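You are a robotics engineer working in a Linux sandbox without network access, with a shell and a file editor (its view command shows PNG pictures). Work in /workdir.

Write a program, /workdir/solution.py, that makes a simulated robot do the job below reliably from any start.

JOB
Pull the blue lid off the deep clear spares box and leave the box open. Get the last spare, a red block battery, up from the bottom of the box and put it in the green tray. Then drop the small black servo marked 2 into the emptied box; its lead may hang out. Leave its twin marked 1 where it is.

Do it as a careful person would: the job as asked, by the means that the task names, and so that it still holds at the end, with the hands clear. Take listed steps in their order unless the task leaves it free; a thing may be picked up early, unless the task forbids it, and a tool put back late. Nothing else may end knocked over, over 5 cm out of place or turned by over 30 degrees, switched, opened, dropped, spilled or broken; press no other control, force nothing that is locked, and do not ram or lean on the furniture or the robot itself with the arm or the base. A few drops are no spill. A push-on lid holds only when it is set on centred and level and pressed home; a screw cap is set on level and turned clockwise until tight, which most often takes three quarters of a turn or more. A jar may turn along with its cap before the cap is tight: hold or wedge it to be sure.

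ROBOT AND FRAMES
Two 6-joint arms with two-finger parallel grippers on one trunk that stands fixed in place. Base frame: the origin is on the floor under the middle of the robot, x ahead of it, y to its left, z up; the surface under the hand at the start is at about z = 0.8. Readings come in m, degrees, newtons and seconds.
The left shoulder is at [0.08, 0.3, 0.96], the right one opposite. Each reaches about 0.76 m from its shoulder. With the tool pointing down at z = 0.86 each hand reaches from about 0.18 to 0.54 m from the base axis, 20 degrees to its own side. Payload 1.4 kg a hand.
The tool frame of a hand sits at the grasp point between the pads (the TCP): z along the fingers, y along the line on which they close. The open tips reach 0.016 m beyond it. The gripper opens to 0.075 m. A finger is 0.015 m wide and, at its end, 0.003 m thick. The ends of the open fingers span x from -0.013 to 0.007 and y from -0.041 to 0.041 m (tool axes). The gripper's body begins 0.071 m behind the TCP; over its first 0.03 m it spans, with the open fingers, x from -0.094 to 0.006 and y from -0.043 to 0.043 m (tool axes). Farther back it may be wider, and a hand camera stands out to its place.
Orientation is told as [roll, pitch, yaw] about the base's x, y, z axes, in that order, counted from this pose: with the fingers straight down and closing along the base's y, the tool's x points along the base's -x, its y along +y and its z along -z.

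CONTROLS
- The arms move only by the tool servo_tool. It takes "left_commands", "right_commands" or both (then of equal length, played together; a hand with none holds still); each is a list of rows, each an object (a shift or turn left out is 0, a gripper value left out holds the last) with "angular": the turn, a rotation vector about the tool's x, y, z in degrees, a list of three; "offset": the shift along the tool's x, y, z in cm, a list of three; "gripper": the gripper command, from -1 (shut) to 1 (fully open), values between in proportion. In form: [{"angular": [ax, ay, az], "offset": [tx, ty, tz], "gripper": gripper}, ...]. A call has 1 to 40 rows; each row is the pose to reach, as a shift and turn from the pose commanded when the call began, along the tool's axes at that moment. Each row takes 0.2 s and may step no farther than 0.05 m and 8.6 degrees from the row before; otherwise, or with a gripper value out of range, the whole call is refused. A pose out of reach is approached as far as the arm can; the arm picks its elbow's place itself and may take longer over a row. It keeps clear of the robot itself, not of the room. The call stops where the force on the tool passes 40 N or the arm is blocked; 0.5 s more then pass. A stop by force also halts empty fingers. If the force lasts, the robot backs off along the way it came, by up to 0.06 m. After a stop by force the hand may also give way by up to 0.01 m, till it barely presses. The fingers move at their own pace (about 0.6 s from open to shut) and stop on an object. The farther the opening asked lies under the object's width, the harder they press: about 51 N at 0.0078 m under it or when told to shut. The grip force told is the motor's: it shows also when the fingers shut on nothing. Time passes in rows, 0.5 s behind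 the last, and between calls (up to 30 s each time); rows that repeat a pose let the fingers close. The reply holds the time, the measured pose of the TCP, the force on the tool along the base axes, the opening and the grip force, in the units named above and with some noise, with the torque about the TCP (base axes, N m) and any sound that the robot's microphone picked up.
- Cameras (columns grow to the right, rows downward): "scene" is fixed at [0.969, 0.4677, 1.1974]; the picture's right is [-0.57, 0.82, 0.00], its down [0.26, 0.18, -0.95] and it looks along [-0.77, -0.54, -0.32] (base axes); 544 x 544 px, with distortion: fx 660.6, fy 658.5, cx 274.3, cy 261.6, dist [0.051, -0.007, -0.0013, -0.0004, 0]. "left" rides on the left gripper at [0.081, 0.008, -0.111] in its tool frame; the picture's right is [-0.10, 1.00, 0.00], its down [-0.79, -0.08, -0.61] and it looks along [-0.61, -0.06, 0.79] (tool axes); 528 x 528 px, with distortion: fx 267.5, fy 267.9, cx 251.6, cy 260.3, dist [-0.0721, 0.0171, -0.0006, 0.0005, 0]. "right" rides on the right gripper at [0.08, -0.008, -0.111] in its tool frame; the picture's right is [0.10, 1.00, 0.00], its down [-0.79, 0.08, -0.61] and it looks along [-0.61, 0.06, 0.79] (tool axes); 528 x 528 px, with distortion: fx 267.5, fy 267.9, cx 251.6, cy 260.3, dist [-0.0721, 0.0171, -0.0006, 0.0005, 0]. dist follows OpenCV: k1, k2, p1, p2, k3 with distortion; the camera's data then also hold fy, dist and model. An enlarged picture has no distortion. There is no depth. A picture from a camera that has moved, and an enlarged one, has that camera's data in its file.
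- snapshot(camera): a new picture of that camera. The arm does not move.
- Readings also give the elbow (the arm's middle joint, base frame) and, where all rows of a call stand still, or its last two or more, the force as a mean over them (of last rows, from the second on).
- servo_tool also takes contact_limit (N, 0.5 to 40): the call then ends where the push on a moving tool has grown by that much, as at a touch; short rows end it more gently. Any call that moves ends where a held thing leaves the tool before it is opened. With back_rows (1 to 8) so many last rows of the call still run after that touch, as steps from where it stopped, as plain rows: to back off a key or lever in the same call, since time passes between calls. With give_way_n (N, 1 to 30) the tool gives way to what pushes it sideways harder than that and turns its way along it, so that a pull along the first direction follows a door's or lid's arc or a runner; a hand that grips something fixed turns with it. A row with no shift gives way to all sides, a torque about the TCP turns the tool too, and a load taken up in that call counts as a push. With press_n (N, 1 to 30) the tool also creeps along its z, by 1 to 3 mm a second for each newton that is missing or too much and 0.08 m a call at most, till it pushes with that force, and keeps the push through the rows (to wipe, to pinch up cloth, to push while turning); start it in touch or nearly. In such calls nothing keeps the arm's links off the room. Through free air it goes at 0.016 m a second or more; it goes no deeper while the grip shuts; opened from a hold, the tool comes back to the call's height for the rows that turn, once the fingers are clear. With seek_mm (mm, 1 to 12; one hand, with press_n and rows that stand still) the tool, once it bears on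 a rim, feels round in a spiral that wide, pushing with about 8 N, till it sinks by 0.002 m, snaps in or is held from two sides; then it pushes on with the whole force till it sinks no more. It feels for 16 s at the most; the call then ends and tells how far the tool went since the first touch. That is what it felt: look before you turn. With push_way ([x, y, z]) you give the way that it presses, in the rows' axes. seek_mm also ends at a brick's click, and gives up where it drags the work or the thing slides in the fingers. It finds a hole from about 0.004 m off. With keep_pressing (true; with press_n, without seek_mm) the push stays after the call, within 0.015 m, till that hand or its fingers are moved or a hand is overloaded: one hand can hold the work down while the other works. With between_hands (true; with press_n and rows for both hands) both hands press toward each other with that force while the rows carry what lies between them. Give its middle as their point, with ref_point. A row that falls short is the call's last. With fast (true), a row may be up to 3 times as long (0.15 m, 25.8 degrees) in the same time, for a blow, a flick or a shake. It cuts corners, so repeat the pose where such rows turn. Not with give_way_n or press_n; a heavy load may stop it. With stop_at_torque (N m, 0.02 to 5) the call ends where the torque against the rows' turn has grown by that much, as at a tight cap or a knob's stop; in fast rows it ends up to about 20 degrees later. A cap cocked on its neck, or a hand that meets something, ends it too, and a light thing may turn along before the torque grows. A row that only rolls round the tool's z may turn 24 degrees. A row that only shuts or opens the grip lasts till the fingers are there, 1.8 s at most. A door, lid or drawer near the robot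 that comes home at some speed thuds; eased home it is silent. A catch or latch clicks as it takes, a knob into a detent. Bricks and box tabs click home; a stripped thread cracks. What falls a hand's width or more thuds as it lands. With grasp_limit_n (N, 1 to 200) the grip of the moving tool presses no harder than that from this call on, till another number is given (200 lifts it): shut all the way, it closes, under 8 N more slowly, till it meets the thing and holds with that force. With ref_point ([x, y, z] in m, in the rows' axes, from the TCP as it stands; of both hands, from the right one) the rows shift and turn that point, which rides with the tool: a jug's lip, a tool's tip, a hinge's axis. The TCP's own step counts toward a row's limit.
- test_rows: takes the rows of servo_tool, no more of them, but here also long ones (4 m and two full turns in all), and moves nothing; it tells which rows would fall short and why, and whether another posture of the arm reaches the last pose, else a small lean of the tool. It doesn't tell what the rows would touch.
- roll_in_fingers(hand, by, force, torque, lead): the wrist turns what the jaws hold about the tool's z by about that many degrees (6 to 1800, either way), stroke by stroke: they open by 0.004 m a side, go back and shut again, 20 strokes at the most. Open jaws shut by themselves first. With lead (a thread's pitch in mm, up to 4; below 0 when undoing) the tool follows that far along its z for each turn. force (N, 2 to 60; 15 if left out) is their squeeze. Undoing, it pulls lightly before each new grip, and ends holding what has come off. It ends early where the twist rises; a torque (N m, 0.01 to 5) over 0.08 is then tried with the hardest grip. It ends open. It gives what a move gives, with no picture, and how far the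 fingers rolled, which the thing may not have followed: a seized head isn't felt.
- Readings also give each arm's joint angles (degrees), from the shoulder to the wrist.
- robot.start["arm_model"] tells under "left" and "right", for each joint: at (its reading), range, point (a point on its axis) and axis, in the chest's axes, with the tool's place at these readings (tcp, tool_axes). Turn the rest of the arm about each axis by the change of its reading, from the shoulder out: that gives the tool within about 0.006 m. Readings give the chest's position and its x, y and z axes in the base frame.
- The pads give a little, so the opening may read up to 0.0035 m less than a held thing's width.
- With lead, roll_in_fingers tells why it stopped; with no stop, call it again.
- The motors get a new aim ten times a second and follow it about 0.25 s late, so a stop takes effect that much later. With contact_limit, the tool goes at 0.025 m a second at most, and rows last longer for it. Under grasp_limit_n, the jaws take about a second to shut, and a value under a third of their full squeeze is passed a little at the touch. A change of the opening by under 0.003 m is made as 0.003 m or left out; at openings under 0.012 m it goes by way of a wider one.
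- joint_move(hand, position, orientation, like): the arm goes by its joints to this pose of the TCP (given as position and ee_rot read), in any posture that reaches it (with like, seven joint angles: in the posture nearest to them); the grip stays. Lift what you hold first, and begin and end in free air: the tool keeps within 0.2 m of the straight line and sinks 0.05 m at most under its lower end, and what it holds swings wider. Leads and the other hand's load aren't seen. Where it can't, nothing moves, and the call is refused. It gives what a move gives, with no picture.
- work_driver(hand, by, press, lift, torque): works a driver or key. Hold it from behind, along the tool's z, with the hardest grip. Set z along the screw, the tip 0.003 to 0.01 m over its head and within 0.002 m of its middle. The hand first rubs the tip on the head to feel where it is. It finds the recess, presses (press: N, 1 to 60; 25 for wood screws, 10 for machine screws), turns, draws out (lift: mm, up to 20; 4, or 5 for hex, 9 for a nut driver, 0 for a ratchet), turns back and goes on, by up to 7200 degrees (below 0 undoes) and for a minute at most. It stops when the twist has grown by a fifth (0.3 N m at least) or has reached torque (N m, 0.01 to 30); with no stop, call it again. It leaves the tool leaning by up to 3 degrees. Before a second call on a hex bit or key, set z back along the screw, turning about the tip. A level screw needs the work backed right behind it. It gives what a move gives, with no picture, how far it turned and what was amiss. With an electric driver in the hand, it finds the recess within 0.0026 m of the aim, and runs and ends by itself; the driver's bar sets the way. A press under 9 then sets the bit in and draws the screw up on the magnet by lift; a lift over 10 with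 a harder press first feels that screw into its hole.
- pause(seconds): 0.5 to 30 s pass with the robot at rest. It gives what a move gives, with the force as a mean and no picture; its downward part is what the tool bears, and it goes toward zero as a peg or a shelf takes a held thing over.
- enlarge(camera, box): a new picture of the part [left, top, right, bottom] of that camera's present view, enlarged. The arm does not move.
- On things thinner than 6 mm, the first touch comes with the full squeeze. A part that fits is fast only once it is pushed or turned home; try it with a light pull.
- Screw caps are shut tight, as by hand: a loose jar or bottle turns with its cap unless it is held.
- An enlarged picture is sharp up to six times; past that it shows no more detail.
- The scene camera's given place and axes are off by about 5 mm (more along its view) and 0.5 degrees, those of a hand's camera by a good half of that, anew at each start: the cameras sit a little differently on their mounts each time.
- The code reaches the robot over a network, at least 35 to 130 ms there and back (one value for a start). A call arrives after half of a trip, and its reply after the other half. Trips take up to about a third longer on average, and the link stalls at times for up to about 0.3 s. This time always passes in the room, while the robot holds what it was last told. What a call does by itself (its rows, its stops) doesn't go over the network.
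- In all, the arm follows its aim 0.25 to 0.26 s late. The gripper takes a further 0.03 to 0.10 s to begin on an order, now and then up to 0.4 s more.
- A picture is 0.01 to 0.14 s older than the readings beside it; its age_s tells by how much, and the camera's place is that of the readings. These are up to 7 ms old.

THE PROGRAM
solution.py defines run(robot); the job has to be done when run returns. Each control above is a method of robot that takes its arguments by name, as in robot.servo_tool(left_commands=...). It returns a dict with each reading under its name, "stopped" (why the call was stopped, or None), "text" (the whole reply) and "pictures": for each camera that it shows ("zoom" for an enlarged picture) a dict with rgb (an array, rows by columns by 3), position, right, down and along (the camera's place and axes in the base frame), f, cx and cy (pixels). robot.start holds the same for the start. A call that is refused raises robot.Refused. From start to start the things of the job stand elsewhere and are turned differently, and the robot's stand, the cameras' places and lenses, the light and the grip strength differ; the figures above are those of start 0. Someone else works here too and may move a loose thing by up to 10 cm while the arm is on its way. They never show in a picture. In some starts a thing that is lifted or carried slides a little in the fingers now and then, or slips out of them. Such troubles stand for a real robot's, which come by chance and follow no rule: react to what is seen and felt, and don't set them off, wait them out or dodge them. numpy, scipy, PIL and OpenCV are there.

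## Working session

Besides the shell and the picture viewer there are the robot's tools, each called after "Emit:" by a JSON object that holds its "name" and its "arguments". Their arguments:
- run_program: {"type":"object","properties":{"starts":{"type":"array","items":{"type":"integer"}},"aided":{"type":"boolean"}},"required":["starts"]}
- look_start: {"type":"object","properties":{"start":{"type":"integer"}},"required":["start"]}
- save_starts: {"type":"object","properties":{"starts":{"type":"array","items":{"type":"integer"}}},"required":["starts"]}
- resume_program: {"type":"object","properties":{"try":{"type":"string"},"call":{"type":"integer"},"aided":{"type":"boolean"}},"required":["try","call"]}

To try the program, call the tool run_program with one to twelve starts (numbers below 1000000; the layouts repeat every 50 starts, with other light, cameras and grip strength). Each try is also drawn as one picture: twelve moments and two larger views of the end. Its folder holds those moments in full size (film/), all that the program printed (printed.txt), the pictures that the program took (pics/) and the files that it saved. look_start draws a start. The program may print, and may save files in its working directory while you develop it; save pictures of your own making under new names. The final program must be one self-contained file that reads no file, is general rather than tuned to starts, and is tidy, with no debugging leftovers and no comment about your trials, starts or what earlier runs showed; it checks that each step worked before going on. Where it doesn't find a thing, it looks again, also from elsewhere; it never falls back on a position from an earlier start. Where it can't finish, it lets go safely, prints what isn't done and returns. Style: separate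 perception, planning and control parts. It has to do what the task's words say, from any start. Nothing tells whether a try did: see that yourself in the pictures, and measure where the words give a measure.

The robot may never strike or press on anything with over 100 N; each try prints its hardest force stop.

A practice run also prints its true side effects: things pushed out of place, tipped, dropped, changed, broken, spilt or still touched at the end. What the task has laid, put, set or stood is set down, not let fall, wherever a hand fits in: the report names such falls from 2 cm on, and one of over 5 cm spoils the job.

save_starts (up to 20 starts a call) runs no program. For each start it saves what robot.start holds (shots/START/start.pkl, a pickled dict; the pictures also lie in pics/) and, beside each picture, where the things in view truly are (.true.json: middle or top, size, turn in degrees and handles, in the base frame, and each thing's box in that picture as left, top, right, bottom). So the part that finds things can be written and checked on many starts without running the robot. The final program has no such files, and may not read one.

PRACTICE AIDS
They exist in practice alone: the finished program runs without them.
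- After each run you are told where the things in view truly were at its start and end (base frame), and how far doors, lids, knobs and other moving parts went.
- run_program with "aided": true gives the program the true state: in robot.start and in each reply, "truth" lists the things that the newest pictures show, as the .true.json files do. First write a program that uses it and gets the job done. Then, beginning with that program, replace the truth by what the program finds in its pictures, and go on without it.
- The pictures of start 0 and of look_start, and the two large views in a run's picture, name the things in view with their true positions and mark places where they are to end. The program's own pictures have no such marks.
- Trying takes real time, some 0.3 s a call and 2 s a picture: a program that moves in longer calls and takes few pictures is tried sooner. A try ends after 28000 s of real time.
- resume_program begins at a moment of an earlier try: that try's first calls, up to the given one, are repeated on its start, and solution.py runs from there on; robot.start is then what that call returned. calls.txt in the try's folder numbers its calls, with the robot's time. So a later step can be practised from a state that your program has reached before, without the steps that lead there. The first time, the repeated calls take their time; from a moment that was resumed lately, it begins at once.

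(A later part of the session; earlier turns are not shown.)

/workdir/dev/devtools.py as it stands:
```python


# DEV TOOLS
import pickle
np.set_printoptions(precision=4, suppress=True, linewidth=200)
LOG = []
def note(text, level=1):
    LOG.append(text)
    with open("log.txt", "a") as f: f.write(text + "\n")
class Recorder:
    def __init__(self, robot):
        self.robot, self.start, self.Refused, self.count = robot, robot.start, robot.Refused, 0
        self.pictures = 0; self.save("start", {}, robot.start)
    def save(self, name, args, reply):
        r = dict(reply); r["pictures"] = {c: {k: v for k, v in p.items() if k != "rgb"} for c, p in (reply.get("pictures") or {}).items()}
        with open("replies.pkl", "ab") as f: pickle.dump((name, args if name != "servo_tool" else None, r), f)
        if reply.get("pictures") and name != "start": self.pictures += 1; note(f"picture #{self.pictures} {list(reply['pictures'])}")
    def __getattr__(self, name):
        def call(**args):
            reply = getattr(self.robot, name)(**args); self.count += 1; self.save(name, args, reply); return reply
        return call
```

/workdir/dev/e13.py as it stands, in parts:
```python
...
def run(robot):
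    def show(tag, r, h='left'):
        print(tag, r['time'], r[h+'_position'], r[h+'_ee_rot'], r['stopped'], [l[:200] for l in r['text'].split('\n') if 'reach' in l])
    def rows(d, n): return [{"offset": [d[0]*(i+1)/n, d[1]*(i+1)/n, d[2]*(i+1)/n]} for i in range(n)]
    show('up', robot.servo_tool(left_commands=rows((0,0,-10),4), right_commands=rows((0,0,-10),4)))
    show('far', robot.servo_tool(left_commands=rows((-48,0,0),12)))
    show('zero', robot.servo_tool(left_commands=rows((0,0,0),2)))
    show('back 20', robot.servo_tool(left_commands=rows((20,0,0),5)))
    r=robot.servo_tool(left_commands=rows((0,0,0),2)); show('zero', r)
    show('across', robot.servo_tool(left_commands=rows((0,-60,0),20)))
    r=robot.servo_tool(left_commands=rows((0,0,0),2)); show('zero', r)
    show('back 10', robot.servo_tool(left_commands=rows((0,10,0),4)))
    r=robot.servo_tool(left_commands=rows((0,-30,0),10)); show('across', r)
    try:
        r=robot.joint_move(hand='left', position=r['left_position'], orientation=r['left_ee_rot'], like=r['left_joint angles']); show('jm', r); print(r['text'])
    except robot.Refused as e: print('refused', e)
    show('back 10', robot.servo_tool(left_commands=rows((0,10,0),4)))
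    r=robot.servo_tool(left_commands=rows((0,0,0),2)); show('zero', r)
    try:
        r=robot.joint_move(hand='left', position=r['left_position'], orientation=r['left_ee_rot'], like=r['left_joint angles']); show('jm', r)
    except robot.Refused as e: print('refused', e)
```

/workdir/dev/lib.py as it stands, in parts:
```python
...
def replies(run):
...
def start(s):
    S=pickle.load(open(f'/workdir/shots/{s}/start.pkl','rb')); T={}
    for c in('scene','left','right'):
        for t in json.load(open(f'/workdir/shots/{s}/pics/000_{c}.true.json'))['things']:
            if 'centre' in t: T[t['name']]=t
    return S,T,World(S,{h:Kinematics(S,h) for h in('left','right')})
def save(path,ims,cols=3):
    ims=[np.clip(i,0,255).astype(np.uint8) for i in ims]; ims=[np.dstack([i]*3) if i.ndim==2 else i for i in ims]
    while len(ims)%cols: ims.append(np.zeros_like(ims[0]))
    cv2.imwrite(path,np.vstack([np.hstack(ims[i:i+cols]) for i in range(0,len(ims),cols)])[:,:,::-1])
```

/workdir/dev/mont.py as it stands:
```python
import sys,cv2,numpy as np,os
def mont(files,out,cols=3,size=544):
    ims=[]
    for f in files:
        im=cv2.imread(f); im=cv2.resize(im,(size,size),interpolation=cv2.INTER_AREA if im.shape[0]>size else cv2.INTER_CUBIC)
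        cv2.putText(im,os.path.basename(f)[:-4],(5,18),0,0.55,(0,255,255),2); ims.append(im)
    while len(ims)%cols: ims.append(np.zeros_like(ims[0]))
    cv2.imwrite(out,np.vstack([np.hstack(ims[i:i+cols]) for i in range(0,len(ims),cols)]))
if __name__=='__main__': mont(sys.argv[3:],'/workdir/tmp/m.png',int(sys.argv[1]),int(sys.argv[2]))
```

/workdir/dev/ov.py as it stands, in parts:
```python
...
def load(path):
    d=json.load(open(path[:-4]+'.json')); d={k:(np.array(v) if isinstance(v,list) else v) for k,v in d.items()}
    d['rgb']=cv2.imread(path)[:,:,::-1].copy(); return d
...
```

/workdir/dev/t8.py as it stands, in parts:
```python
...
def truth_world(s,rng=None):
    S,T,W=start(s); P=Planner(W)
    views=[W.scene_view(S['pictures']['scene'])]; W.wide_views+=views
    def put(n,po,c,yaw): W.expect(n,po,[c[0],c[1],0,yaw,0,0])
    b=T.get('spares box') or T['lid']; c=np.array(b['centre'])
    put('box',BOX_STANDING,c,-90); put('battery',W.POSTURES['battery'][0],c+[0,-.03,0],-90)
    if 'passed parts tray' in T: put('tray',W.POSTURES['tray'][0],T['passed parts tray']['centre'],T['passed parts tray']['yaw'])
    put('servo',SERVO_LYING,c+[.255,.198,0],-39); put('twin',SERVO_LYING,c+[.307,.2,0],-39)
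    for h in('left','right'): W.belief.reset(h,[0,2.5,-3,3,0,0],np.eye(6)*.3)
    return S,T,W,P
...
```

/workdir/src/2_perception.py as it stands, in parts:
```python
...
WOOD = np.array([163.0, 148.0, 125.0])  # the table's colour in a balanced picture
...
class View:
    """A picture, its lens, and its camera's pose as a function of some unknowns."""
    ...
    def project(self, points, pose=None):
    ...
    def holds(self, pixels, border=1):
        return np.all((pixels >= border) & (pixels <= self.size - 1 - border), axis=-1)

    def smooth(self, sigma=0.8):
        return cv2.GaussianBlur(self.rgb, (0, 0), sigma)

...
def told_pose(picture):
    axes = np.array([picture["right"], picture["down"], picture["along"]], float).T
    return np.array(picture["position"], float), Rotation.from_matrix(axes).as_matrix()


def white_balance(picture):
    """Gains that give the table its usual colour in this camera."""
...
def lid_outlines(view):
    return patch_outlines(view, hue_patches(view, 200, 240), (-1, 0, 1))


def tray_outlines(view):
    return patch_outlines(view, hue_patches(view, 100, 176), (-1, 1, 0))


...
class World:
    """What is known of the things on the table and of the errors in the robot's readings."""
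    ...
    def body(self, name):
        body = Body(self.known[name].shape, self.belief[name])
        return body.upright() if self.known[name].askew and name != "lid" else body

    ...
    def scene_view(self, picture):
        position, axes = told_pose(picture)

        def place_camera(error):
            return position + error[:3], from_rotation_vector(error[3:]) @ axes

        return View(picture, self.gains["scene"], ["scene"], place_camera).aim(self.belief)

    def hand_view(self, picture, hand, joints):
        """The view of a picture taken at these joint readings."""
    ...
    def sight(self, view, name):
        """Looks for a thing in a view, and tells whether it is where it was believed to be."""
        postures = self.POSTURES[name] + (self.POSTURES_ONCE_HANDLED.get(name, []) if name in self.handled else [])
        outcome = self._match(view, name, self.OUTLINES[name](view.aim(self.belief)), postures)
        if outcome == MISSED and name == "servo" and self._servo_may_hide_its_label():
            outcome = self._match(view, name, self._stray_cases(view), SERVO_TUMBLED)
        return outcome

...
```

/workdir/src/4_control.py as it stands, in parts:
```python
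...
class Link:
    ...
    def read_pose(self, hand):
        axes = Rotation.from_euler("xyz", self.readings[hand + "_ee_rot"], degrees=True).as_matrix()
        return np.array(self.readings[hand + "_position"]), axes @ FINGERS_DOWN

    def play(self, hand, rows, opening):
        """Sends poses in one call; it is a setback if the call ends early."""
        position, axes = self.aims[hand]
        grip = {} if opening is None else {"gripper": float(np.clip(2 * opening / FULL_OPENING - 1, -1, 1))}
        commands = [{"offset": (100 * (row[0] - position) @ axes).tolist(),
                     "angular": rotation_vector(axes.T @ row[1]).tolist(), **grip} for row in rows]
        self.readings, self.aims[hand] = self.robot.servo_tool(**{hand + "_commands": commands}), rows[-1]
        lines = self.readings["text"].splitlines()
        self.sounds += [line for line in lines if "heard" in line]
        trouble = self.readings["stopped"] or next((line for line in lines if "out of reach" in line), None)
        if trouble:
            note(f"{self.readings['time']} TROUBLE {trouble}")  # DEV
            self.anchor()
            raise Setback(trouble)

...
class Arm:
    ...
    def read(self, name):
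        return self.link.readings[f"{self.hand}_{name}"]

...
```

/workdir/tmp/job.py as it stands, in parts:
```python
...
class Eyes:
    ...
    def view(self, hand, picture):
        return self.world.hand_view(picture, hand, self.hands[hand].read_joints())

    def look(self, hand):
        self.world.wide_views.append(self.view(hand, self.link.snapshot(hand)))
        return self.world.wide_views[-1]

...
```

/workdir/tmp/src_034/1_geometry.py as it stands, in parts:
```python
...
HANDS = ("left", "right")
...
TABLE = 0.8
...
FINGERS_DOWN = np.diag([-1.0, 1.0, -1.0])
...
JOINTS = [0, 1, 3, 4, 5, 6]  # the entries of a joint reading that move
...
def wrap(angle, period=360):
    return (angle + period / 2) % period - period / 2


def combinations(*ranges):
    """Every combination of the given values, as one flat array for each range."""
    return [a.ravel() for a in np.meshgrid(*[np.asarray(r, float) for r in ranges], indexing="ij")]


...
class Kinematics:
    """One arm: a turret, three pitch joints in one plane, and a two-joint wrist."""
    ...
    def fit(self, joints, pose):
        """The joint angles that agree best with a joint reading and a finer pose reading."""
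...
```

```bash
cd /workdir && head -30 runs/038_start48/log.txt | cut -c1-220; ls runs/038_start48/pics | head; cat dev/pics.py; cat dev/t13.py; cat dev/lib.py; python3 dev/pics.py 3 440 038_start48:1,2,3,4,5,6
```

```text
fit lid scene n=59 misfit=0.49 surprise=0.9 share=0.56 h=0.017 [ 0.3864 -0.0724  0.851  88.9631  0.0017 -0.0061]
fit lid scene n=59 misfit=0.59 surprise=2.1 share=0.56 h=0.017 [ 0.383  -0.0702  0.851  89.3412  0.0025 -0.0072]
fit lid scene n=59 misfit=0.57 surprise=3.4 share=0.56 h=0.017 [  0.3817  -0.0689   0.851  268.7328  -0.0028   0.0067]
fit tray left n=73 misfit=0.38 surprise=14.1 share=0.62 h=0.0215 [  0.4667   0.0618   0.8    127.1336  -0.0108  -0.0063]
fit lid right n=80 misfit=0.13 surprise=12.7 share=0.50 h=0.017 [ 0.4109 -0.0894  0.851  91.2405  0.0156 -0.0072]
SHIFT lid [ 0.386 -0.072  0.851 88.963  0.002 -0.006] -> [ 0.411 -0.089  0.851 91.24   0.016 -0.007]
2.9 l [0.4043 0.2813 0.9608] F=[0.8, -0.2, -0.5] op=0.0749 gf=0.2 q=[ 0. 25. 80. 75. 90. -0.]  
5.7 r [ 0.3848 -0.2955  0.9608] F=[0.6, 0.3, -1.8] op=0.0749 gf=0.1 q=[-0. 24. 79. 77. 90. -0.]  
8.5 r [ 0.3302 -0.4218  0.9713] F=[6.2, -3.3, 2.3] op=0.0749 gf=0.0 q=[-25.   6.  99.  63.  90.  -3.]  
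10.9 l [0.3886 0.3352 0.9975] F=[1.0, -1.0, 0.7] op=0.0749 gf=0.0 q=[-6.  7. 94. 63. 97.  0.]  
picture #1 ['left']
fit tray left n=54 misfit=1.14 surprise=11.4 share=0.31 h=0.0215 [  0.4599   0.0593   0.8    122.4445  -0.0211  -0.0146]
14.6 l [0.4466 0.0646 0.9377] F=[-2.2, 1.9, 0.2] op=0.0749 gf=0.1 q=[31. 35. 70. 59. 97. -0.]  
picture #2 ['left']
fit tray left n=155 misfit=41.32 surprise=15.6 share=0.38 h=0.0215 [  0.4453   0.0645   0.8    122.3235  -0.0282  -0.029 ]
fit tray left n=155 misfit=0.18 surprise=7.0 share=0.56 h=0.0215 [  0.3931   0.0811   0.8    211.3517   0.0022   0.0195]
SHIFT tray [  0.467   0.062   0.8   127.134  -0.011  -0.006] -> [  0.393   0.081   0.8   211.352   0.002   0.02 ]
17.6 l [0.3638 0.1261 0.9674] F=[2.6, -1.8, 0.8] op=0.0749 gf=0.1 q=[ 27.   7.  99.  55.  83. -30.]  
picture #3 ['left']
fit tray left n=140 misfit=1.79 surprise=30.2 share=0.56 h=0.0215 [  0.3777   0.0816   0.8001 215.5287  -0.032    0.0508]
22.7 l [0.3209 0.0912 1.0206] F=[-2.4, 2.5, -1.7] op=0.0749 gf=0.2 q=[ 40.   8.  86.  71. 106.  29.]  
picture #4 ['left']
fit tray left n=115 misfit=1.08 surprise=29.4 share=0.88 h=0.0215 [  0.383    0.0637   0.8001 220.2823  -0.0293   0.0238]
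26.9 l [0.5597 0.1084 0.9878] F=[-7.2, 2.1, -1.6] op=0.0749 gf=0.0 q=[21. 48. 39. 66. 98.  4.]  
picture #5 ['left']
31.7 l [0.3596 0.1672 0.997 ] F=[2.7, -1.0, 1.1] op=0.0749 gf=0.0 q=[24.  5. 95. 63. 98.  5.]  
picture #6 ['left']
fit tray left n=137 misfit=1.42 surprise=40.6 share=0.81 h=0.0215 [  0.3837   0.073    0.8001 215.0088  -0.0168   0.0461]
35.9 l [0.3291 0.4186 0.9687] F=[1.0, -0.6, 1.0] op=0.0749 gf=0.2 q=[-24.   7.  99.  67.  97.   0.]  
40.1 r [ 0.3512 -0.1662  1.0041] F=[0.6, 0.8, -0.2] op=0.0749 gf=0.1 q=[24.  1. 97. 58. 91.  3.]  
000_left.json
000_left.png
000_right.json
000_right.png
000_scene.json
000_scene.png
007_left.json
007_left.png
009_left.json
009_left.png
# python3 dev/pics.py cols size run:n run:n ...   (n = picture number in log.txt)
import sys,glob
sys.path.insert(0,'/workdir/dev')
from mont import mont
files=[]
for a in sys.argv[3:]:
    run,ns=a.split(':'); all_=sorted(glob.glob(f'/workdir/runs/{run}/pics/*.png'))[3:]
    files+=[all_[int(n)-1] for n in ns.split(',')]
print([f.split('/')[-1] for f in files])
mont(files,'/workdir/tmp/m.png',int(sys.argv[1]),int(sys.argv[2]))
# python3 dev/t13.py thing run:n,n ...  draws the outlines found
exec(open('/workdir/dev/lib.py').read())
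ims=[]
for a in sys.argv[2:]:
    run,ns=a.split(':'); R=replies(run); S=R[0][2]; pics=[(c,p) for n,_,r in R[1:] for c,p in r['pictures'].items()]
    for n in map(int,ns.split(',')):
        cam=next(c for c,p in pics[:n][::-1] if c!='zoom')
        v=View(pics[n-1][1],white_balance(S['pictures'][cam]),[],None); im=v.rgb.copy()
        for o,col in zip(World.OUTLINES[sys.argv[1]](v),[(0,255,0),(255,0,0),(255,255,0),(255,0,255)]*3):
            for p in o.pixels: cv2.circle(im,tuple(map(int,p)),1,col,-1)
        ims.append(cv2.resize(im,(528,528),interpolation=cv2.INTER_AREA))
save('/workdir/tmp/m.png',ims,3)
import pickle,sys,json,time,os,glob
exec(''.join(open('/workdir/'+f).read() for f in ['src/1_geometry.py','dev/devtools.py','src/2_perception.py','src/3_planning.py','src/4_control.py','src/5_job.py']))
VERBOSE=[False]
def note(t,level=1):
    LOG.append(t)
    if VERBOSE[0]: print(t)
def replies(run):
    out=[]; files=sorted(glob.glob(f'/workdir/runs/{run}/pics/*.png'))[3:]
    with open(f'/workdir/runs/{run}/replies.pkl','rb') as f:
        while True:
            try: name,args,r=pickle.load(f)
            except EOFError: break
            for c,p in r['pictures'].items():
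                p['file']=files.pop(0) if out else f'/workdir/runs/{run}/pics/000_{c}.png'; p['rgb']=cv2.imread(p['file'])[:,:,::-1].copy()
            out.append((name,args,r))
    return out
class Replay:
    class Refused(Exception): pass
    def __init__(s,run): s.R=replies(run); s.start=s.R[0][2]; s.i=0
    def __getattr__(s,name):
        def call(**a):
            s.i+=1
            if s.i>=len(s.R) or s.R[s.i][0]!=name: raise EOFError(f'replay diverged at {s.i}')
            return s.R[s.i][2]
        return call
def start(s):
    S=pickle.load(open(f'/workdir/shots/{s}/start.pkl','rb')); T={}
    for c in('scene','left','right'):
        for t in json.load(open(f'/workdir/shots/{s}/pics/000_{c}.true.json'))['things']:
            if 'centre' in t: T[t['name']]=t
    return S,T,World(S,{h:Kinematics(S,h) for h in('left','right')})
def save(path,ims,cols=3):
    ims=[np.clip(i,0,255).astype(np.uint8) for i in ims]; ims=[np.dstack([i]*3) if i.ndim==2 else i for i in ims]
    while len(ims)%cols: ims.append(np.zeros_like(ims[0]))
    cv2.imwrite(path,np.vstack([np.hstack(ims[i:i+cols]) for i in range(0,len(ims),cols)])[:,:,::-1])
['007_left.png', '009_left.png', '012_left.png', '015_left.png', '017_left.png', '020_left.png']
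```

```bash
cd /workdir && python3 dev/t13.py tray 038_start48:1,2,3,4,6 && python3 - <<'E'
exec(open('/workdir/dev/lib.py').read())
R=replies('038_start48'); S=R[0][2]
ims=[]
for c in ('scene','left','right'):
    v=View(S['pictures'][c],white_balance(S['pictures'][c]),[],None); im=v.rgb.copy()
    for o,col in zip(tray_outlines(v),[(0,255,0),(255,0,0),(255,255,0)]):
        for p in o.pixels: cv2.circle(im,tuple(map(int,p)),1,(255,0,255),-1)
    for o,col in zip(lid_outlines(v),[(0,255,0),(255,0,0),(255,255,0)]):
        for p in o.pixels: cv2.circle(im,tuple(map(int,p)),1,(255,255,0),-1)
    ims.append(cv2.resize(im,(528,528)))
save('/workdir/tmp/m2.png',ims,3)
E
```

```text
(no output)
```

View /workdir/tmp/m2.png

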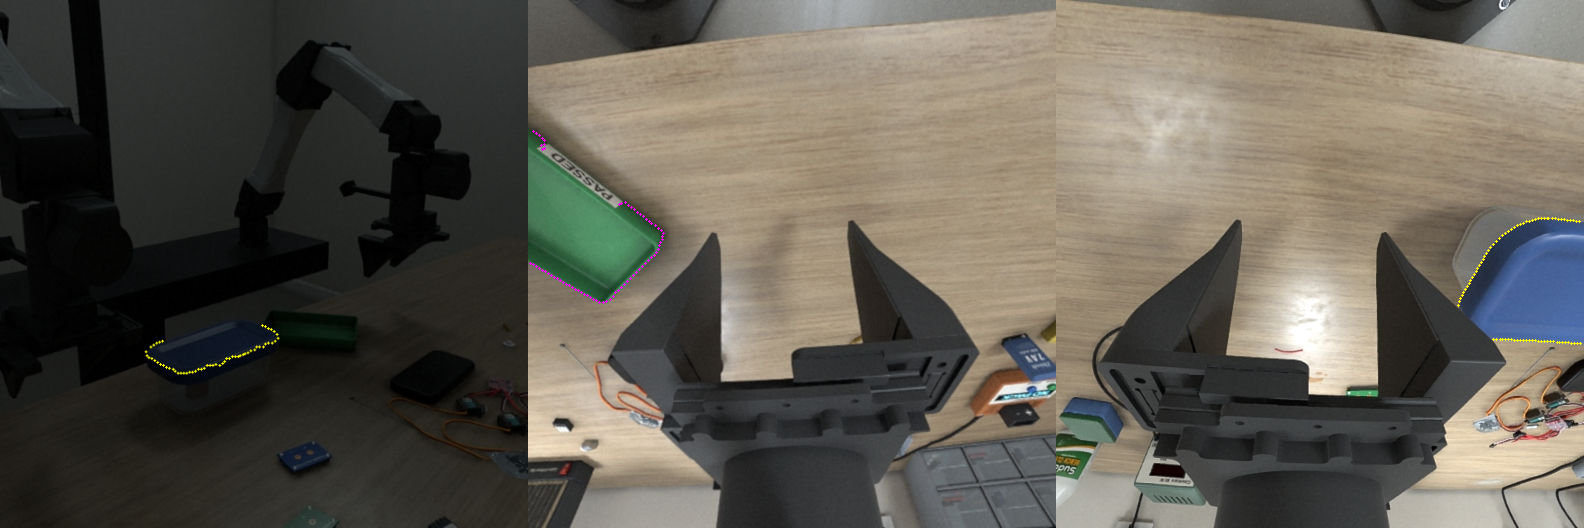

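View /workdir/tmp/m.png

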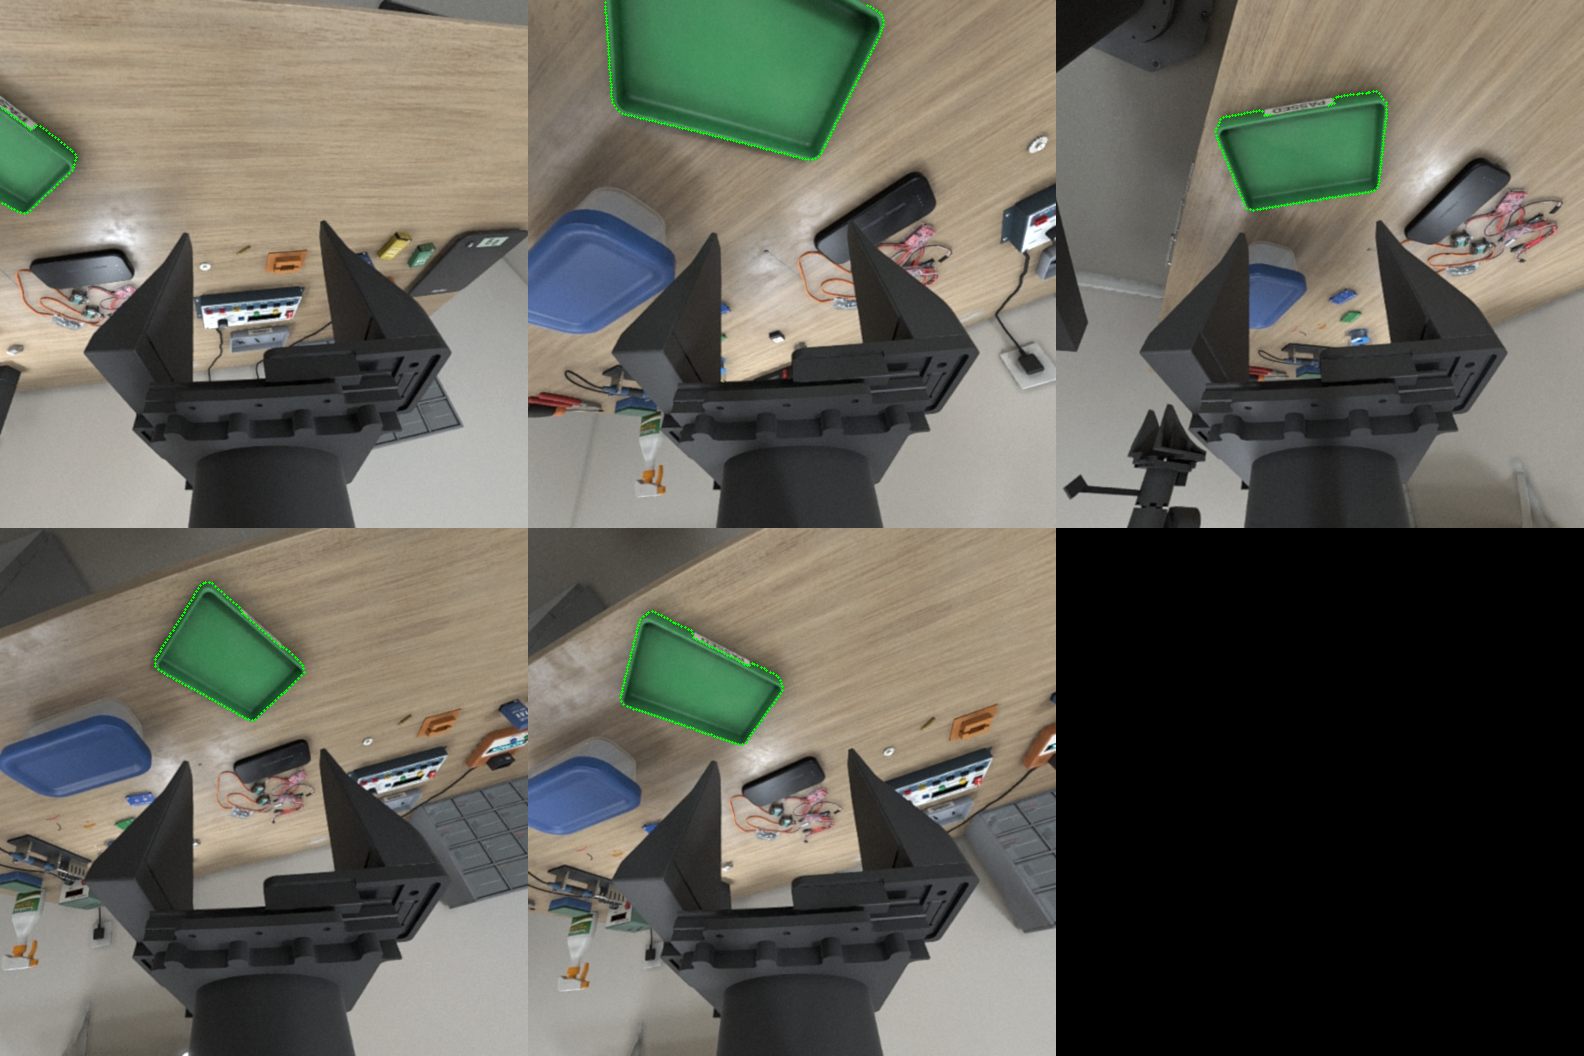

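```bash
cd /workdir && cat > dev/t18.py <<'E'
exec(open('/workdir/dev/lib.py').read())
out={c:[] for c in('scene','left','right')}
for s in sorted(map(int,os.listdir('shots'))):
    S=pickle.load(open(f'shots/{s}/start.pkl','rb'))
    for c in out:
        g=white_balance(S['pictures'][c]); out[c].append((s,*(WOOD/g)))
for c,v in out.items():
    v=np.array(v); o=np.argsort(v[:,2]); print(c,'green of table:',v[o,2].round().astype(int)); print(' fallback', v[np.all(np.abs(v[:,1:]-WOOD)<1e-6,axis=1),0]); print(' r/b',np.percentile(v[:,1]/v[:,3],[0,5,50,95,100]).round(2),' r/g',np.percentile(v[:,1]/v[:,2],[0,5,50,95,100]).round(2))
E
python3 dev/t18.py; nproc; free -g | head -2; ls runs | tail -70 | tr '\n' ' '
```

```text
scene green of table: [ 82 100 103 106 106 107 109 110 110 111 112 113 113 113 113 114 114 114 114 114 114 115 115 115 117 118 118 119 119 120 120 121 122 122 123 127 128 128 129 131 131 132 133 134 139 140 142 142 143
 148]
 fallback [48.]
 r/b [1.13 1.17 1.3  1.4  1.52]  r/g [1.03 1.04 1.1  1.15 1.21]
left green of table: [118 119 121 122 124 124 124 125 126 127 127 129 129 130 130 132 133 134 136 136 137 137 137 138 138 139 139 139 139 140 141 141 142 143 144 146 146 147 148 149 149 153 154 154 154 160 162 166 166
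 201]
 fallback []
 r/b [1.12 1.16 1.3  1.4  1.45]  r/g [1.   1.03 1.09 1.15 1.16]
right green of table: [106 109 110 110 110 111 112 112 113 115 116 116 116 118 120 120 121 122 123 125 126 126 128 128 129 129 129 129 131 132 133 133 134 136 136 137 137 137 138 140 140 141 141 143 143 146 146 147 149
 152]
 fallback []
 r/b [1.16 1.21 1.3  1.38 1.53]  r/g [1.04 1.06 1.1  1.14 1.19]
2
               total        used        free      shared  buff/cache   available
Mem:               3           0           3           0           0           3
023_start2 024_start0 024_start1 024_start2 025_start2 026_start11 026_start13 026_start19 026_start2 026_start33 026_start4 026_start6 026_start8 027_start10 027_start13 027_start15 027_start19 027_start20 027_start22 028_start12 028_start14 028_start16 028_start5 028_start7 028_start9 029_start16 030_start16 031_start16 031_start17 031_start18 031_start21 031_start23 031_start24 032_start0 033_start17 033_start25 033_start26 033_start27 033_start28 033_start29 034_start14 034_start16 034_start30 034_start31 034_start32 034_start5 035_start16 035_start32 035_start34 035_start35 035_start36 035_start37 036_start38 036_start39 036_start40 036_start41 036_start42 037_start38 037_start39 037_start40 037_start43 037_start44 038_start102 038_start160 038_start222 038_start45 038_start46 038_start47 038_start48 038_start49 
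```

Emit:
{"name": "save_starts", "arguments": {"starts": [1000,1001,1002,1003,1004,1005,1006,1007,1008,1009,1010,1011,1012,1013,1014,1015,1016,1017,1018,1019]}}

```text
shots/1000: start.pkl, pics/000_scene.true.json, pics/000_right.true.json, pics/000_left.true.json
shots/1001: start.pkl, pics/000_scene.true.json, pics/000_right.true.json, pics/000_left.true.json
shots/1002: start.pkl, pics/000_scene.true.json, pics/000_right.true.json, pics/000_left.true.json
shots/1003: start.pkl, pics/000_scene.true.json, pics/000_right.true.json, pics/000_left.true.json
shots/1004: start.pkl, pics/000_scene.true.json, pics/000_right.true.json, pics/000_left.true.json
shots/1005: start.pkl, pics/000_scene.true.json, pics/000_right.true.json, pics/000_left.true.json
shots/1006: start.pkl, pics/000_scene.true.json, pics/000_right.true.json, pics/000_left.true.json
shots/1007: start.pkl, pics/000_scene.true.json, pics/000_right.true.json, pics/000_left.true.json
shots/1008: start.pkl, pics/000_scene.true.json, pics/000_right.true.json, pics/000_left.true.json
shots/1009: start.pkl, pics/000_scene.true.json, pics/000_right.true.json, pics/000_left.true.json
shots/1010: start.pkl, pics/000_scene.true.json, pics/000_right.true.json, pics/000_left.true.json
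shots/1011: start.pkl, pics/000_scene.true.json, pics/000_right.true.json, pics/000_left.true.json
shots/1012: start.pkl, pics/000_scene.true.json, pics/000_right.true.json, pics/000_left.true.json
shots/1013: start.pkl, pics/000_scene.true.json, pics/000_right.true.json, pics/000_left.true.json
shots/1014: start.pkl, pics/000_scene.true.json, pics/000_right.true.json, pics/000_left.true.json
shots/1015: start.pkl, pics/000_scene.true.json, pics/000_right.true.json, pics/000_left.true.json
shots/1016: start.pkl, pics/000_scene.true.json, pics/000_right.true.json, pics/000_left.true.json
shots/1017: start.pkl, pics/000_scene.true.json, pics/000_right.true.json, pics/000_left.true.json
shots/1018: start.pkl, pics/000_scene.true.json, pics/000_right.true.json, pics/000_left.true.json
shots/1019: start.pkl, pics/000_scene.true.json, pics/000_right.true.json, pics/000_left.true.json
```

Emit:
{"name": "save_starts", "arguments": {"starts": [1020,1021,1022,1023,1024,1025,1026,1027,1028,1029,1030,1031,1032,1033,1034,1035,1036,1037,1038,1039]}}

```text
shots/1020: start.pkl, pics/000_scene.true.json, pics/000_right.true.json, pics/000_left.true.json
shots/1021: start.pkl, pics/000_scene.true.json, pics/000_right.true.json, pics/000_left.true.json
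shots/1022: start.pkl, pics/000_scene.true.json, pics/000_right.true.json, pics/000_left.true.json
shots/1023: start.pkl, pics/000_scene.true.json, pics/000_right.true.json, pics/000_left.true.json
shots/1024: start.pkl, pics/000_scene.true.json, pics/000_right.true.json, pics/000_left.true.json
shots/1025: start.pkl, pics/000_scene.true.json, pics/000_right.true.json, pics/000_left.true.json
shots/1026: start.pkl, pics/000_scene.true.json, pics/000_right.true.json, pics/000_left.true.json
shots/1027: start.pkl, pics/000_scene.true.json, pics/000_right.true.json, pics/000_left.true.json
shots/1028: start.pkl, pics/000_scene.true.json, pics/000_right.true.json, pics/000_left.true.json
shots/1029: start.pkl, pics/000_scene.true.json, pics/000_right.true.json, pics/000_left.true.json
shots/1030: start.pkl, pics/000_scene.true.json, pics/000_right.true.json, pics/000_left.true.json
shots/1031: start.pkl, pics/000_scene.true.json, pics/000_right.true.json, pics/000_left.true.json
shots/1032: start.pkl, pics/000_scene.true.json, pics/000_right.true.json, pics/000_left.true.json
shots/1033: start.pkl, pics/000_scene.true.json, pics/000_right.true.json, pics/000_left.true.json
shots/1034: start.pkl, pics/000_scene.true.json, pics/000_right.true.json, pics/000_left.true.json
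shots/1035: start.pkl, pics/000_scene.true.json, pics/000_right.true.json, pics/000_left.true.json
shots/1036: start.pkl, pics/000_scene.true.json, pics/000_right.true.json, pics/000_left.true.json
shots/1037: start.pkl, pics/000_scene.true.json, pics/000_right.true.json, pics/000_left.true.json
shots/1038: start.pkl, pics/000_scene.true.json, pics/000_right.true.json, pics/000_left.true.json
shots/1039: start.pkl, pics/000_scene.true.json, pics/000_right.true.json, pics/000_left.true.json
```

Emit:
{"name": "save_starts", "arguments": {"starts": [1040,1041,1042,1043,1044,1045,1046,1047,1048,1049,1050,1051,1052,1053,1054,1055,1056,1057,1058,1059]}}

```text
shots/1040: start.pkl, pics/000_scene.true.json, pics/000_right.true.json, pics/000_left.true.json
shots/1041: start.pkl, pics/000_scene.true.json, pics/000_right.true.json, pics/000_left.true.json
shots/1042: start.pkl, pics/000_scene.true.json, pics/000_right.true.json, pics/000_left.true.json
shots/1043: start.pkl, pics/000_scene.true.json, pics/000_right.true.json, pics/000_left.true.json
shots/1044: start.pkl, pics/000_scene.true.json, pics/000_right.true.json, pics/000_left.true.json
shots/1045: start.pkl, pics/000_scene.true.json, pics/000_right.true.json, pics/000_left.true.json
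shots/1046: start.pkl, pics/000_scene.true.json, pics/000_right.true.json, pics/000_left.true.json
shots/1047: start.pkl, pics/000_scene.true.json, pics/000_right.true.json, pics/000_left.true.json
shots/1048: start.pkl, pics/000_scene.true.json, pics/000_right.true.json, pics/000_left.true.json
shots/1049: start.pkl, pics/000_scene.true.json, pics/000_right.true.json, pics/000_left.true.json
shots/1050: start.pkl, pics/000_scene.true.json, pics/000_right.true.json, pics/000_left.true.json
shots/1051: start.pkl, pics/000_scene.true.json, pics/000_right.true.json, pics/000_left.true.json
shots/1052: start.pkl, pics/000_scene.true.json, pics/000_right.true.json, pics/000_left.true.json
shots/1053: start.pkl, pics/000_scene.true.json, pics/000_right.true.json, pics/000_left.true.json
shots/1054: start.pkl, pics/000_scene.true.json, pics/000_right.true.json, pics/000_left.true.json
shots/1055: start.pkl, pics/000_scene.true.json, pics/000_right.true.json, pics/000_left.true.json
shots/1056: start.pkl, pics/000_scene.true.json, pics/000_right.true.json, pics/000_left.true.json
shots/1057: start.pkl, pics/000_scene.true.json, pics/000_right.true.json, pics/000_left.true.json
shots/1058: start.pkl, pics/000_scene.true.json, pics/000_right.true.json, pics/000_left.true.json
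shots/1059: start.pkl, pics/000_scene.true.json, pics/000_right.true.json, pics/000_left.true.json
```

Emit:
{"name": "save_starts", "arguments": {"starts": [1060,1061,1062,1063,1064,1065,1066,1067,1068,1069,1070,1071,1072,1073,1074,1075,1076,1077,1078,1079]}}

```text
shots/1060: start.pkl, pics/000_scene.true.json, pics/000_right.true.json, pics/000_left.true.json
shots/1061: start.pkl, pics/000_scene.true.json, pics/000_right.true.json, pics/000_left.true.json
shots/1062: start.pkl, pics/000_scene.true.json, pics/000_right.true.json, pics/000_left.true.json
shots/1063: start.pkl, pics/000_scene.true.json, pics/000_right.true.json, pics/000_left.true.json
shots/1064: start.pkl, pics/000_scene.true.json, pics/000_right.true.json, pics/000_left.true.json
shots/1065: start.pkl, pics/000_scene.true.json, pics/000_right.true.json, pics/000_left.true.json
shots/1066: start.pkl, pics/000_scene.true.json, pics/000_right.true.json, pics/000_left.true.json
shots/1067: start.pkl, pics/000_scene.true.json, pics/000_right.true.json, pics/000_left.true.json
shots/1068: start.pkl, pics/000_scene.true.json, pics/000_right.true.json, pics/000_left.true.json
shots/1069: start.pkl, pics/000_scene.true.json, pics/000_right.true.json, pics/000_left.true.json
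shots/1070: start.pkl, pics/000_scene.true.json, pics/000_right.true.json, pics/000_left.true.json
shots/1071: start.pkl, pics/000_scene.true.json, pics/000_right.true.json, pics/000_left.true.json
shots/1072: start.pkl, pics/000_scene.true.json, pics/000_right.true.json, pics/000_left.true.json
shots/1073: start.pkl, pics/000_scene.true.json, pics/000_right.true.json, pics/000_left.true.json
shots/1074: start.pkl, pics/000_scene.true.json, pics/000_right.true.json, pics/000_left.true.json
shots/1075: start.pkl, pics/000_scene.true.json, pics/000_right.true.json, pics/000_left.true.json
shots/1076: start.pkl, pics/000_scene.true.json, pics/000_right.true.json, pics/000_left.true.json
shots/1077: start.pkl, pics/000_scene.true.json, pics/000_right.true.json, pics/000_left.true.json
shots/1078: start.pkl, pics/000_scene.true.json, pics/000_right.true.json, pics/000_left.true.json
shots/1079: start.pkl, pics/000_scene.true.json, pics/000_right.true.json, pics/000_left.true.json
```

Emit:
{"name": "save_starts", "arguments": {"starts": [1080,1081,1082,1083,1084,1085,1086,1087,1088,1089,1090,1091,1092,1093,1094,1095,1096,1097,1098,1099]}}

```text
shots/1080: start.pkl, pics/000_scene.true.json, pics/000_right.true.json, pics/000_left.true.json
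shots/1081: start.pkl, pics/000_scene.true.json, pics/000_right.true.json, pics/000_left.true.json
shots/1082: start.pkl, pics/000_scene.true.json, pics/000_right.true.json, pics/000_left.true.json
shots/1083: start.pkl, pics/000_scene.true.json, pics/000_right.true.json, pics/000_left.true.json
shots/1084: start.pkl, pics/000_scene.true.json, pics/000_right.true.json, pics/000_left.true.json
shots/1085: start.pkl, pics/000_scene.true.json, pics/000_right.true.json, pics/000_left.true.json
shots/1086: start.pkl, pics/000_scene.true.json, pics/000_right.true.json, pics/000_left.true.json
shots/1087: start.pkl, pics/000_scene.true.json, pics/000_right.true.json, pics/000_left.true.json
shots/1088: start.pkl, pics/000_scene.true.json, pics/000_right.true.json, pics/000_left.true.json
shots/1089: start.pkl, pics/000_scene.true.json, pics/000_right.true.json, pics/000_left.true.json
shots/1090: start.pkl, pics/000_scene.true.json, pics/000_right.true.json, pics/000_left.true.json
shots/1091: start.pkl, pics/000_scene.true.json, pics/000_right.true.json, pics/000_left.true.json
shots/1092: start.pkl, pics/000_scene.true.json, pics/000_right.true.json, pics/000_left.true.json
shots/1093: start.pkl, pics/000_scene.true.json, pics/000_right.true.json, pics/000_left.true.json
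shots/1094: start.pkl, pics/000_scene.true.json, pics/000_right.true.json, pics/000_left.true.json
shots/1095: start.pkl, pics/000_scene.true.json, pics/000_right.true.json, pics/000_left.true.json
shots/1096: start.pkl, pics/000_scene.true.json, pics/000_right.true.json, pics/000_left.true.json
shots/1097: start.pkl, pics/000_scene.true.json, pics/000_right.true.json, pics/000_left.true.json
shots/1098: start.pkl, pics/000_scene.true.json, pics/000_right.true.json, pics/000_left.true.json
shots/1099: start.pkl, pics/000_scene.true.json, pics/000_right.true.json, pics/000_left.true.json
```

```bash
cd /workdir && cat > dev/t18.py <<'E'
exec(open('/workdir/dev/lib.py').read())
out={c:[] for c in('scene','left','right')}
for s in sorted(map(int,os.listdir('shots'))):
    S=pickle.load(open(f'shots/{s}/start.pkl','rb'))
    for c in out:
        p=S['pictures'][c]; view=View(p,1.0,[],None)
        table = np.array(combinations(np.arange(0.33, 0.62, 0.01), np.arange(-0.5, 0.5, 0.01), [TABLE])).T
        px=view.project(table,told_pose(p)); col,row=px[view.holds(px)].round().astype(int).T
        r,g,b=cs=view.smooth(1.5)[row,col].T
        brown=(r>1.08*b)&(r<2.2*b)&(r>.95*g)&(g>.5*np.percentile(g,75))
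        grain=np.median(np.abs(view.rgb-view.smooth(1.0))[row[brown],col[brown]])
        out[c].append((s,*np.median(cs[:,brown],axis=1),brown.mean(),grain,(cs[0]>250).mean()))
for c,v in out.items():
    v=np.array(v)
    for name,x in (('green',v[:,2]),('r/b',v[:,1]/v[:,3]),('r/g',v[:,1]/v[:,2]),('brown',v[:,4]),('grain',v[:,5]),('clipped',v[:,6])):
        o=np.argsort(x); print(c,name,'low',[(int(v[i,0]),round(x[i],2)) for i in o[:4]],'med',np.median(x).round(2),'high',[(int(v[i,0]),round(x[i],2)) for i in o[-4:]])
E
python3 dev/t18.py | sed 's/np.float64//g'; df -h /workdir | tail -1
```

```text
scene green low [(48, (35.93)), (43, (81.78)), (18, (99.8)), (1036, (100.2))] med 119.28 high [(1061, (150.37)), (1086, (153.53)), (1006, (154.08)), (1025, (167.18))]
scene r/b low [(22, (1.13)), (1015, (1.15)), (1047, (1.15)), (1025, (1.15))] med 1.29 high [(1036, (1.45)), (1046, (1.48)), (1060, (1.5)), (28, (1.52))]
scene r/g low [(1078, (1.02)), (1030, (1.02)), (1047, (1.03)), (1059, (1.03))] med 1.1 high [(1036, (1.17)), (1046, (1.2)), (1060, (1.2)), (28, (1.21))]
scene brown low [(7, (0.29)), (1047, (0.41)), (1083, (0.47)), (33, (0.48))] med 0.75 high [(1028, (0.84)), (6, (0.84)), (1036, (0.85)), (28, (0.87))]
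scene grain low [(48, (0.56)), (17, (0.85)), (1038, (0.9)), (1014, (0.9))] med 1.4 high [(1094, (2.05)), (10, (2.07)), (31, (2.15)), (7, (2.18))]
scene clipped low [(0, (0.0)), (1, (0.0)), (2, (0.0)), (3, (0.0))] med 0.0 high [(1096, (0.0)), (1097, (0.0)), (1099, (0.0)), (1053, (0.0))]
left green low [(1059, (109.06)), (1024, (111.49)), (1083, (113.94)), (1017, (115.56))] med 137.51 high [(1049, (174.75)), (1086, (178.82)), (1034, (193.21)), (31, (203.24))]
left r/b low [(19, (1.12)), (1097, (1.15)), (7, (1.15)), (22, (1.15))] med 1.3 high [(1099, (1.44)), (45, (1.45)), (1071, (1.46)), (1012, (1.58))]
left r/g low [(19, (1.0)), (1097, (1.02)), (7, (1.03)), (31, (1.03))] med 1.09 high [(39, (1.17)), (1099, (1.18)), (1088, (1.19)), (1012, (1.21))]
left brown low [(19, (0.46)), (1097, (0.46)), (1029, (0.54)), (22, (0.54))] med 0.63 high [(6, (0.73)), (1020, (0.74)), (1037, (0.74)), (20, (0.74))]
left grain low [(23, (0.62)), (1056, (0.71)), (28, (0.72)), (1063, (0.75))] med 1.26 high [(1004, (1.88)), (1076, (1.89)), (1042, (1.97)), (1006, (2.04))]
left clipped low [(0, (0.0)), (1, (0.0)), (2, (0.0)), (3, (0.0))] med 0.0 high [(1015, (0.0)), (31, (0.01)), (1086, (0.01)), (1034, (0.01))]
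right green low [(1046, (94.48)), (1091, (96.57)), (1068, (98.83)), (1010, (99.55))] med 126.69 high [(1034, (155.23)), (1061, (155.5)), (1086, (156.38)), (1066, (166.82))]
right r/b low [(1008, (1.11)), (1026, (1.13)), (1015, (1.13)), (1027, (1.15))] med 1.3 high [(1005, (1.46)), (1001, (1.47)), (1048, (1.49)), (4, (1.53))]
right r/g low [(1008, (1.0)), (1026, (1.03)), (1021, (1.03)), (1015, (1.03))] med 1.1 high [(1055, (1.18)), (1048, (1.19)), (4, (1.19)), (1001, (1.19))]
right brown low [(1008, (0.25)), (1004, (0.35)), (1054, (0.36)), (1066, (0.38))] med 0.54 high [(1035, (0.65)), (1084, (0.66)), (15, (0.66)), (1034, (0.68))]
right grain low [(1099, (0.68)), (6, (0.69)), (1052, (0.69)), (19, (0.71))] med 1.18 high [(33, (1.76)), (1060, (1.77)), (1047, (1.85)), (1050, (1.96))]
right clipped low [(0, (0.0)), (1, (0.0)), (2, (0.0)), (3, (0.0))] med 0.0 high [(1034, (0.02)), (1050, (0.02)), (1049, (0.02)), (1058, (0.02))]
/dev/vda        252G  4.5G   77G   6% /
```

```bash
cd /workdir && rm -rf tmp/src_038 && cp -r src tmp/src_038 && cat > dev/t19.py <<'E'
exec(open('/workdir/dev/lib.py').read())
def wb2(picture):
    view = View(picture, 1.0, [], None)
    table = np.array(combinations(np.arange(0.33, 0.62, 0.01), np.arange(-0.5, 0.5, 0.01), [TABLE])).T
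    pixels = view.project(table, told_pose(picture))
    column, row = pixels[view.holds(pixels)].round().astype(int).T
    colours = view.smooth(1.5)[row, column]
    red, green, blue = colours.T
    return WOOD / np.median(colours[(red > 0.6 * np.percentile(red, 75)) & (red > 0.9*green) & (red > 0.9*blue)], axis=0)
d={c:[] for c in('scene','left','right')}
for s in sorted(map(int,os.listdir('shots'))):
    S=pickle.load(open(f'shots/{s}/start.pkl','rb'))
    for c in d:
        a,b=white_balance(S['pictures'][c]),wb2(S['pictures'][c]); r=b/a
        d[c].append((s,r[1],r[0]/r[2],r[0]/r[1]))
for c,v in d.items():
    v=np.array(v)
    for k in (1,2,3): print(c,k,np.percentile(v[:,k],[0,2,10,50,90,98,100]).round(3), v[np.argsort(v[:,k])[[0,1,-2,-1]],0])
E
python3 dev/t19.py
```

```text
scene 1 [0.883 0.915 0.957 0.995 1.007 1.027 4.063] [1059. 1032. 1096.   48.]
scene 2 [0.987 0.997 1.    1.005 1.038 1.069 1.125] [1082.   11. 1094. 1047.]
scene 3 [0.989 0.996 0.998 1.001 1.018 1.055 1.065] [1082. 1003.   33.   43.]
left 1 [0.955 0.98  0.987 0.994 0.998 1.001 1.006] [  39. 1017.   19. 1047.]
left 2 [0.987 0.994 0.999 1.002 1.005 1.01  1.027] [  39. 1016. 1097. 1047.]
left 3 [0.99  0.996 0.999 1.001 1.003 1.005 1.011] [  39. 1016. 1047. 1097.]
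right 1 [0.927 0.939 0.963 0.983 0.997 1.004 1.009] [1098. 1008.   22.   40.]
right 2 [0.997 0.999 1.001 1.007 1.016 1.024 1.041] [  45. 1051. 1086.    3.]
right 3 [0.994 0.996 0.999 1.002 1.007 1.011 1.016] [1018. 1000.    3. 1097.]
```

```bash
cd /workdir && cat > dev/t20.py <<'E'
# survey variants on recorded views: errors of tray and lid against the truth
exec(open('/workdir/dev/lib.py').read())
runs=[r for r in sorted(os.listdir('runs')) if r>='026' and r<'039' and os.path.exists(f'runs/{r}/replies.pkl')]
seen=set(); res={k:[] for k in ('all','noscene','nostart')}
for run in runs[::-1]:
    s=int(run.split('start')[1])
    if s in seen or s==48: continue
    seen.add(s)
    R=replies(run); S=R[0][2]
    if S['time']>1: continue
    T={}
    for c in('scene','left','right'):
        for t in json.load(open(f'/workdir/shots/{s%50}/pics/000_{c}.true.json'))['things']:
            if 'centre' in t: T[t['name']]=t
    K={h:Kinematics(S,h) for h in HANDS}; W0=World(S,K)
    def joints(r,h):
        axes = Rotation.from_euler("xyz", r[h + "_ee_rot"], degrees=True).as_matrix()
        return K[h].fit(np.array(r[h+"_joint angles"])[JOINTS],(np.array(r[h+'_position']),axes@FINGERS_DOWN))
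    seq=[]; last=None; nr=0
    for n,a,r in R[1:]:
        if n=='servo_tool': last=r
        if n=='snapshot':
            h=a['camera']; seq.append((h,r['pictures'][h],joints(last,h))); nr+=h=='right'
            if nr==2: break
    for k in res:
        W=copy.deepcopy(W0); views=[]
        if k=='all':
            v=W.scene_view(S['pictures']['scene']); W.sight(v,'lid'); W.sight(v,'tray')
        for h,p,q in ([(h,S['pictures'][h],joints(S,h)) for h in HANDS] if k!='nostart' else [])+seq:
            v=W.hand_view(p,h,q)
            for name in ('lid','tray'):
                if name=='lid' or h=='left': W.sight(v,name)
        e=[*(W.body('lid').position[:2]-T['lid']['centre'][:2])*1000,wrap(W.body('lid').yaw-90,180),*(W.body('tray').position[:2]-T['passed parts tray']['centre'][:2])*1000]
        res[k].append(e)
    print(run,*[np.round(res[k][-1],1) for k in res],flush=True)
    if len(res['all'])>=24: break
for k,v in res.items(): print(k,np.sqrt(np.mean(np.square(v),0)).round(1),np.abs(v).max(0).round(1))
E
timeout 570 python3 dev/t20.py
```

```text
038_start49 [-0.8 -3.5 -0.4  1.  -1.7] [-0.3 -4.  -0.5  2.2 -1.7] [-0.4 -3.9 -1.2 -0.1 -1.5]
038_start47 [-5.4  5.7  0.3 -8.8  6.8] [-3.2  7.4  0.6 -9.8  9.3] [-2.1  7.9  0.2 -9.8 10.8]
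038_start46 [ 7.1 -4.8 -0.9 10.1 -2.8] [ 6.3 -6.9 -1.2 10.5 -4.9] [ 5.9 -6.2 -1.2 10.2 -3.7]
038_start45 [3.6 5.7 0.9 0.3 7.8] [ 6.9 11.4  1.6  0.3 13.3] [ 6.6 10.6  1.6  0.2 12.5]
038_start222 [ 2.3  0.9 -0.3  2.8  2.2] [1.4 6.4 0.1 1.1 7.7] [ 2.3  4.3 -0.4  2.   5.4]
038_start160 [11.1  4.1  0.4  7.5  3.9] [14.6  8.7  1.1  7.9  8.2] [12.7  7.7  0.9  7.   7.7]
038_start102 [6.1 2.6 0.3 5.2 3.3] [  8.8   4.5   0.2 106.2 -32.8] [  9.2   2.8  -0.4 106.2 -32.8]
037_start44 [ 0.5 -2.2  0.3 -2.6  1. ] [ 2.9 -1.2  0.7 -2.9  2. ] [ 2.2 -2.   0.5 -1.9  1.4]
037_start43 [ -1.9 -14.7  -2.4  10.6 -10.6] [ -5.3 -17.7  -2.9  11.2 -14.2] [ -3.9 -16.1  -2.9  11.3 -11.9]
037_start40 [-2.8 -1.6  0.  -4.1 -0.3] [-0.6  1.   0.3 -3.7  2.1] [-2.8 -0.6  0.1 -4.5  1. ]
037_start39 [ 4.9  5.5  0.8 -0.4  6.3] [  5.5  15.7  -0.4 136.5   5.5] [  8.5   4.8   0.4 113.6 -13. ]
037_start38 [13.7  6.6  0.5 10.2  8.3] [18.  11.4  1.3 10.9 12.3] [15.6 10.6  1.   9.8 11.8]
036_start42 [-5.7  0.5  0.3 -7.8  3.3] [-4.3  2.9  0.6 -8.5  4.9] [-2.9  0.1  0.  -3.4  2.7]
036_start41 [ 1.6 -1.1 -0.2  1.8  1.2] [ 0.8 -0.9 -0.4  1.6  1.5] [ 1.6 -0.5 -0.4  2.1  1.8]
035_start37 [-10.9  -2.4  -1.3  -6.4   0.3] [-11.3  -3.4  -1.2  -5.8  -1.3] [-10.5  -3.2  -1.5  -5.3  -0.2]
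035_start36 [-0.4 -1.6 -0.2 -0.5  0.7] [ 0.7 -0.9 -0.1  0.1  1.5] [ 0.4 -0.3 -0.2  0.1  2.1]
035_start35 [ 2.5 -6.1 -1.4  9.4 -5.7] [ 3.6 -9.4 -1.8 13.8 -9.7] [ 2.8 -8.5 -1.8 13.1 -8.9]
035_start34 [ 1.7 -7.4 -0.6  2.6 -6.8] [ 3.4 -7.  -0.5  4.1 -6.5] [ 3.9 -4.5 -0.1  4.  -3.8]
035_start32 [ 5.5 -1.9 -1.   7.8 -0.8] [ 6.2 -2.  -1.   9.1 -1. ] [ 6.1 -0.9 -1.3  9.  -0.4]
035_start16 [10.4 -3.3 -0.4 10.9 -0.9] [ 9.  11.4 -2.2  7.2 -7.9] [12.2  0.3 -0.1 10.9  2.8]
034_start5 [-4.  -3.9 -0.4 -2.9 -1.2] [-5.7 -7.8 -1.9 -3.4 -4.4] [-5.7 -7.8 -1.9 -3.4 -4.4]
034_start31 [ 0.7 -6.1 -1.2  4.3 -3.5] [ 1.5 -7.4 -1.4  6.  -4.6] [ 0.5 -6.5 -1.4  5.4 -3.7]
034_start30 [ -3.2   5.8   1.3 -12.8   9.8] [ -0.4   9.2   1.9 -14.3  12.8] [ -1.6   9.    1.9 -14.5  12.3]
034_start14 [ 7.7 -1.5 -0.5  9.9  0.7] [ 6.2 -3.8 -0.9 11.2 -1.9] [ 6.5 -2.9 -0.9 11.2 -0.9]
all [6.  5.1 0.9 7.  4.9] [13.7 14.7  2.4 12.8 10.6]
noscene [ 6.9  8.1  1.3 36.1  9.8] [ 18.   17.7   2.9 136.5  32.8]
nostart [ 6.7  6.5  1.2 32.6  9.6] [ 15.6  16.1   2.9 113.6  32.8]
```

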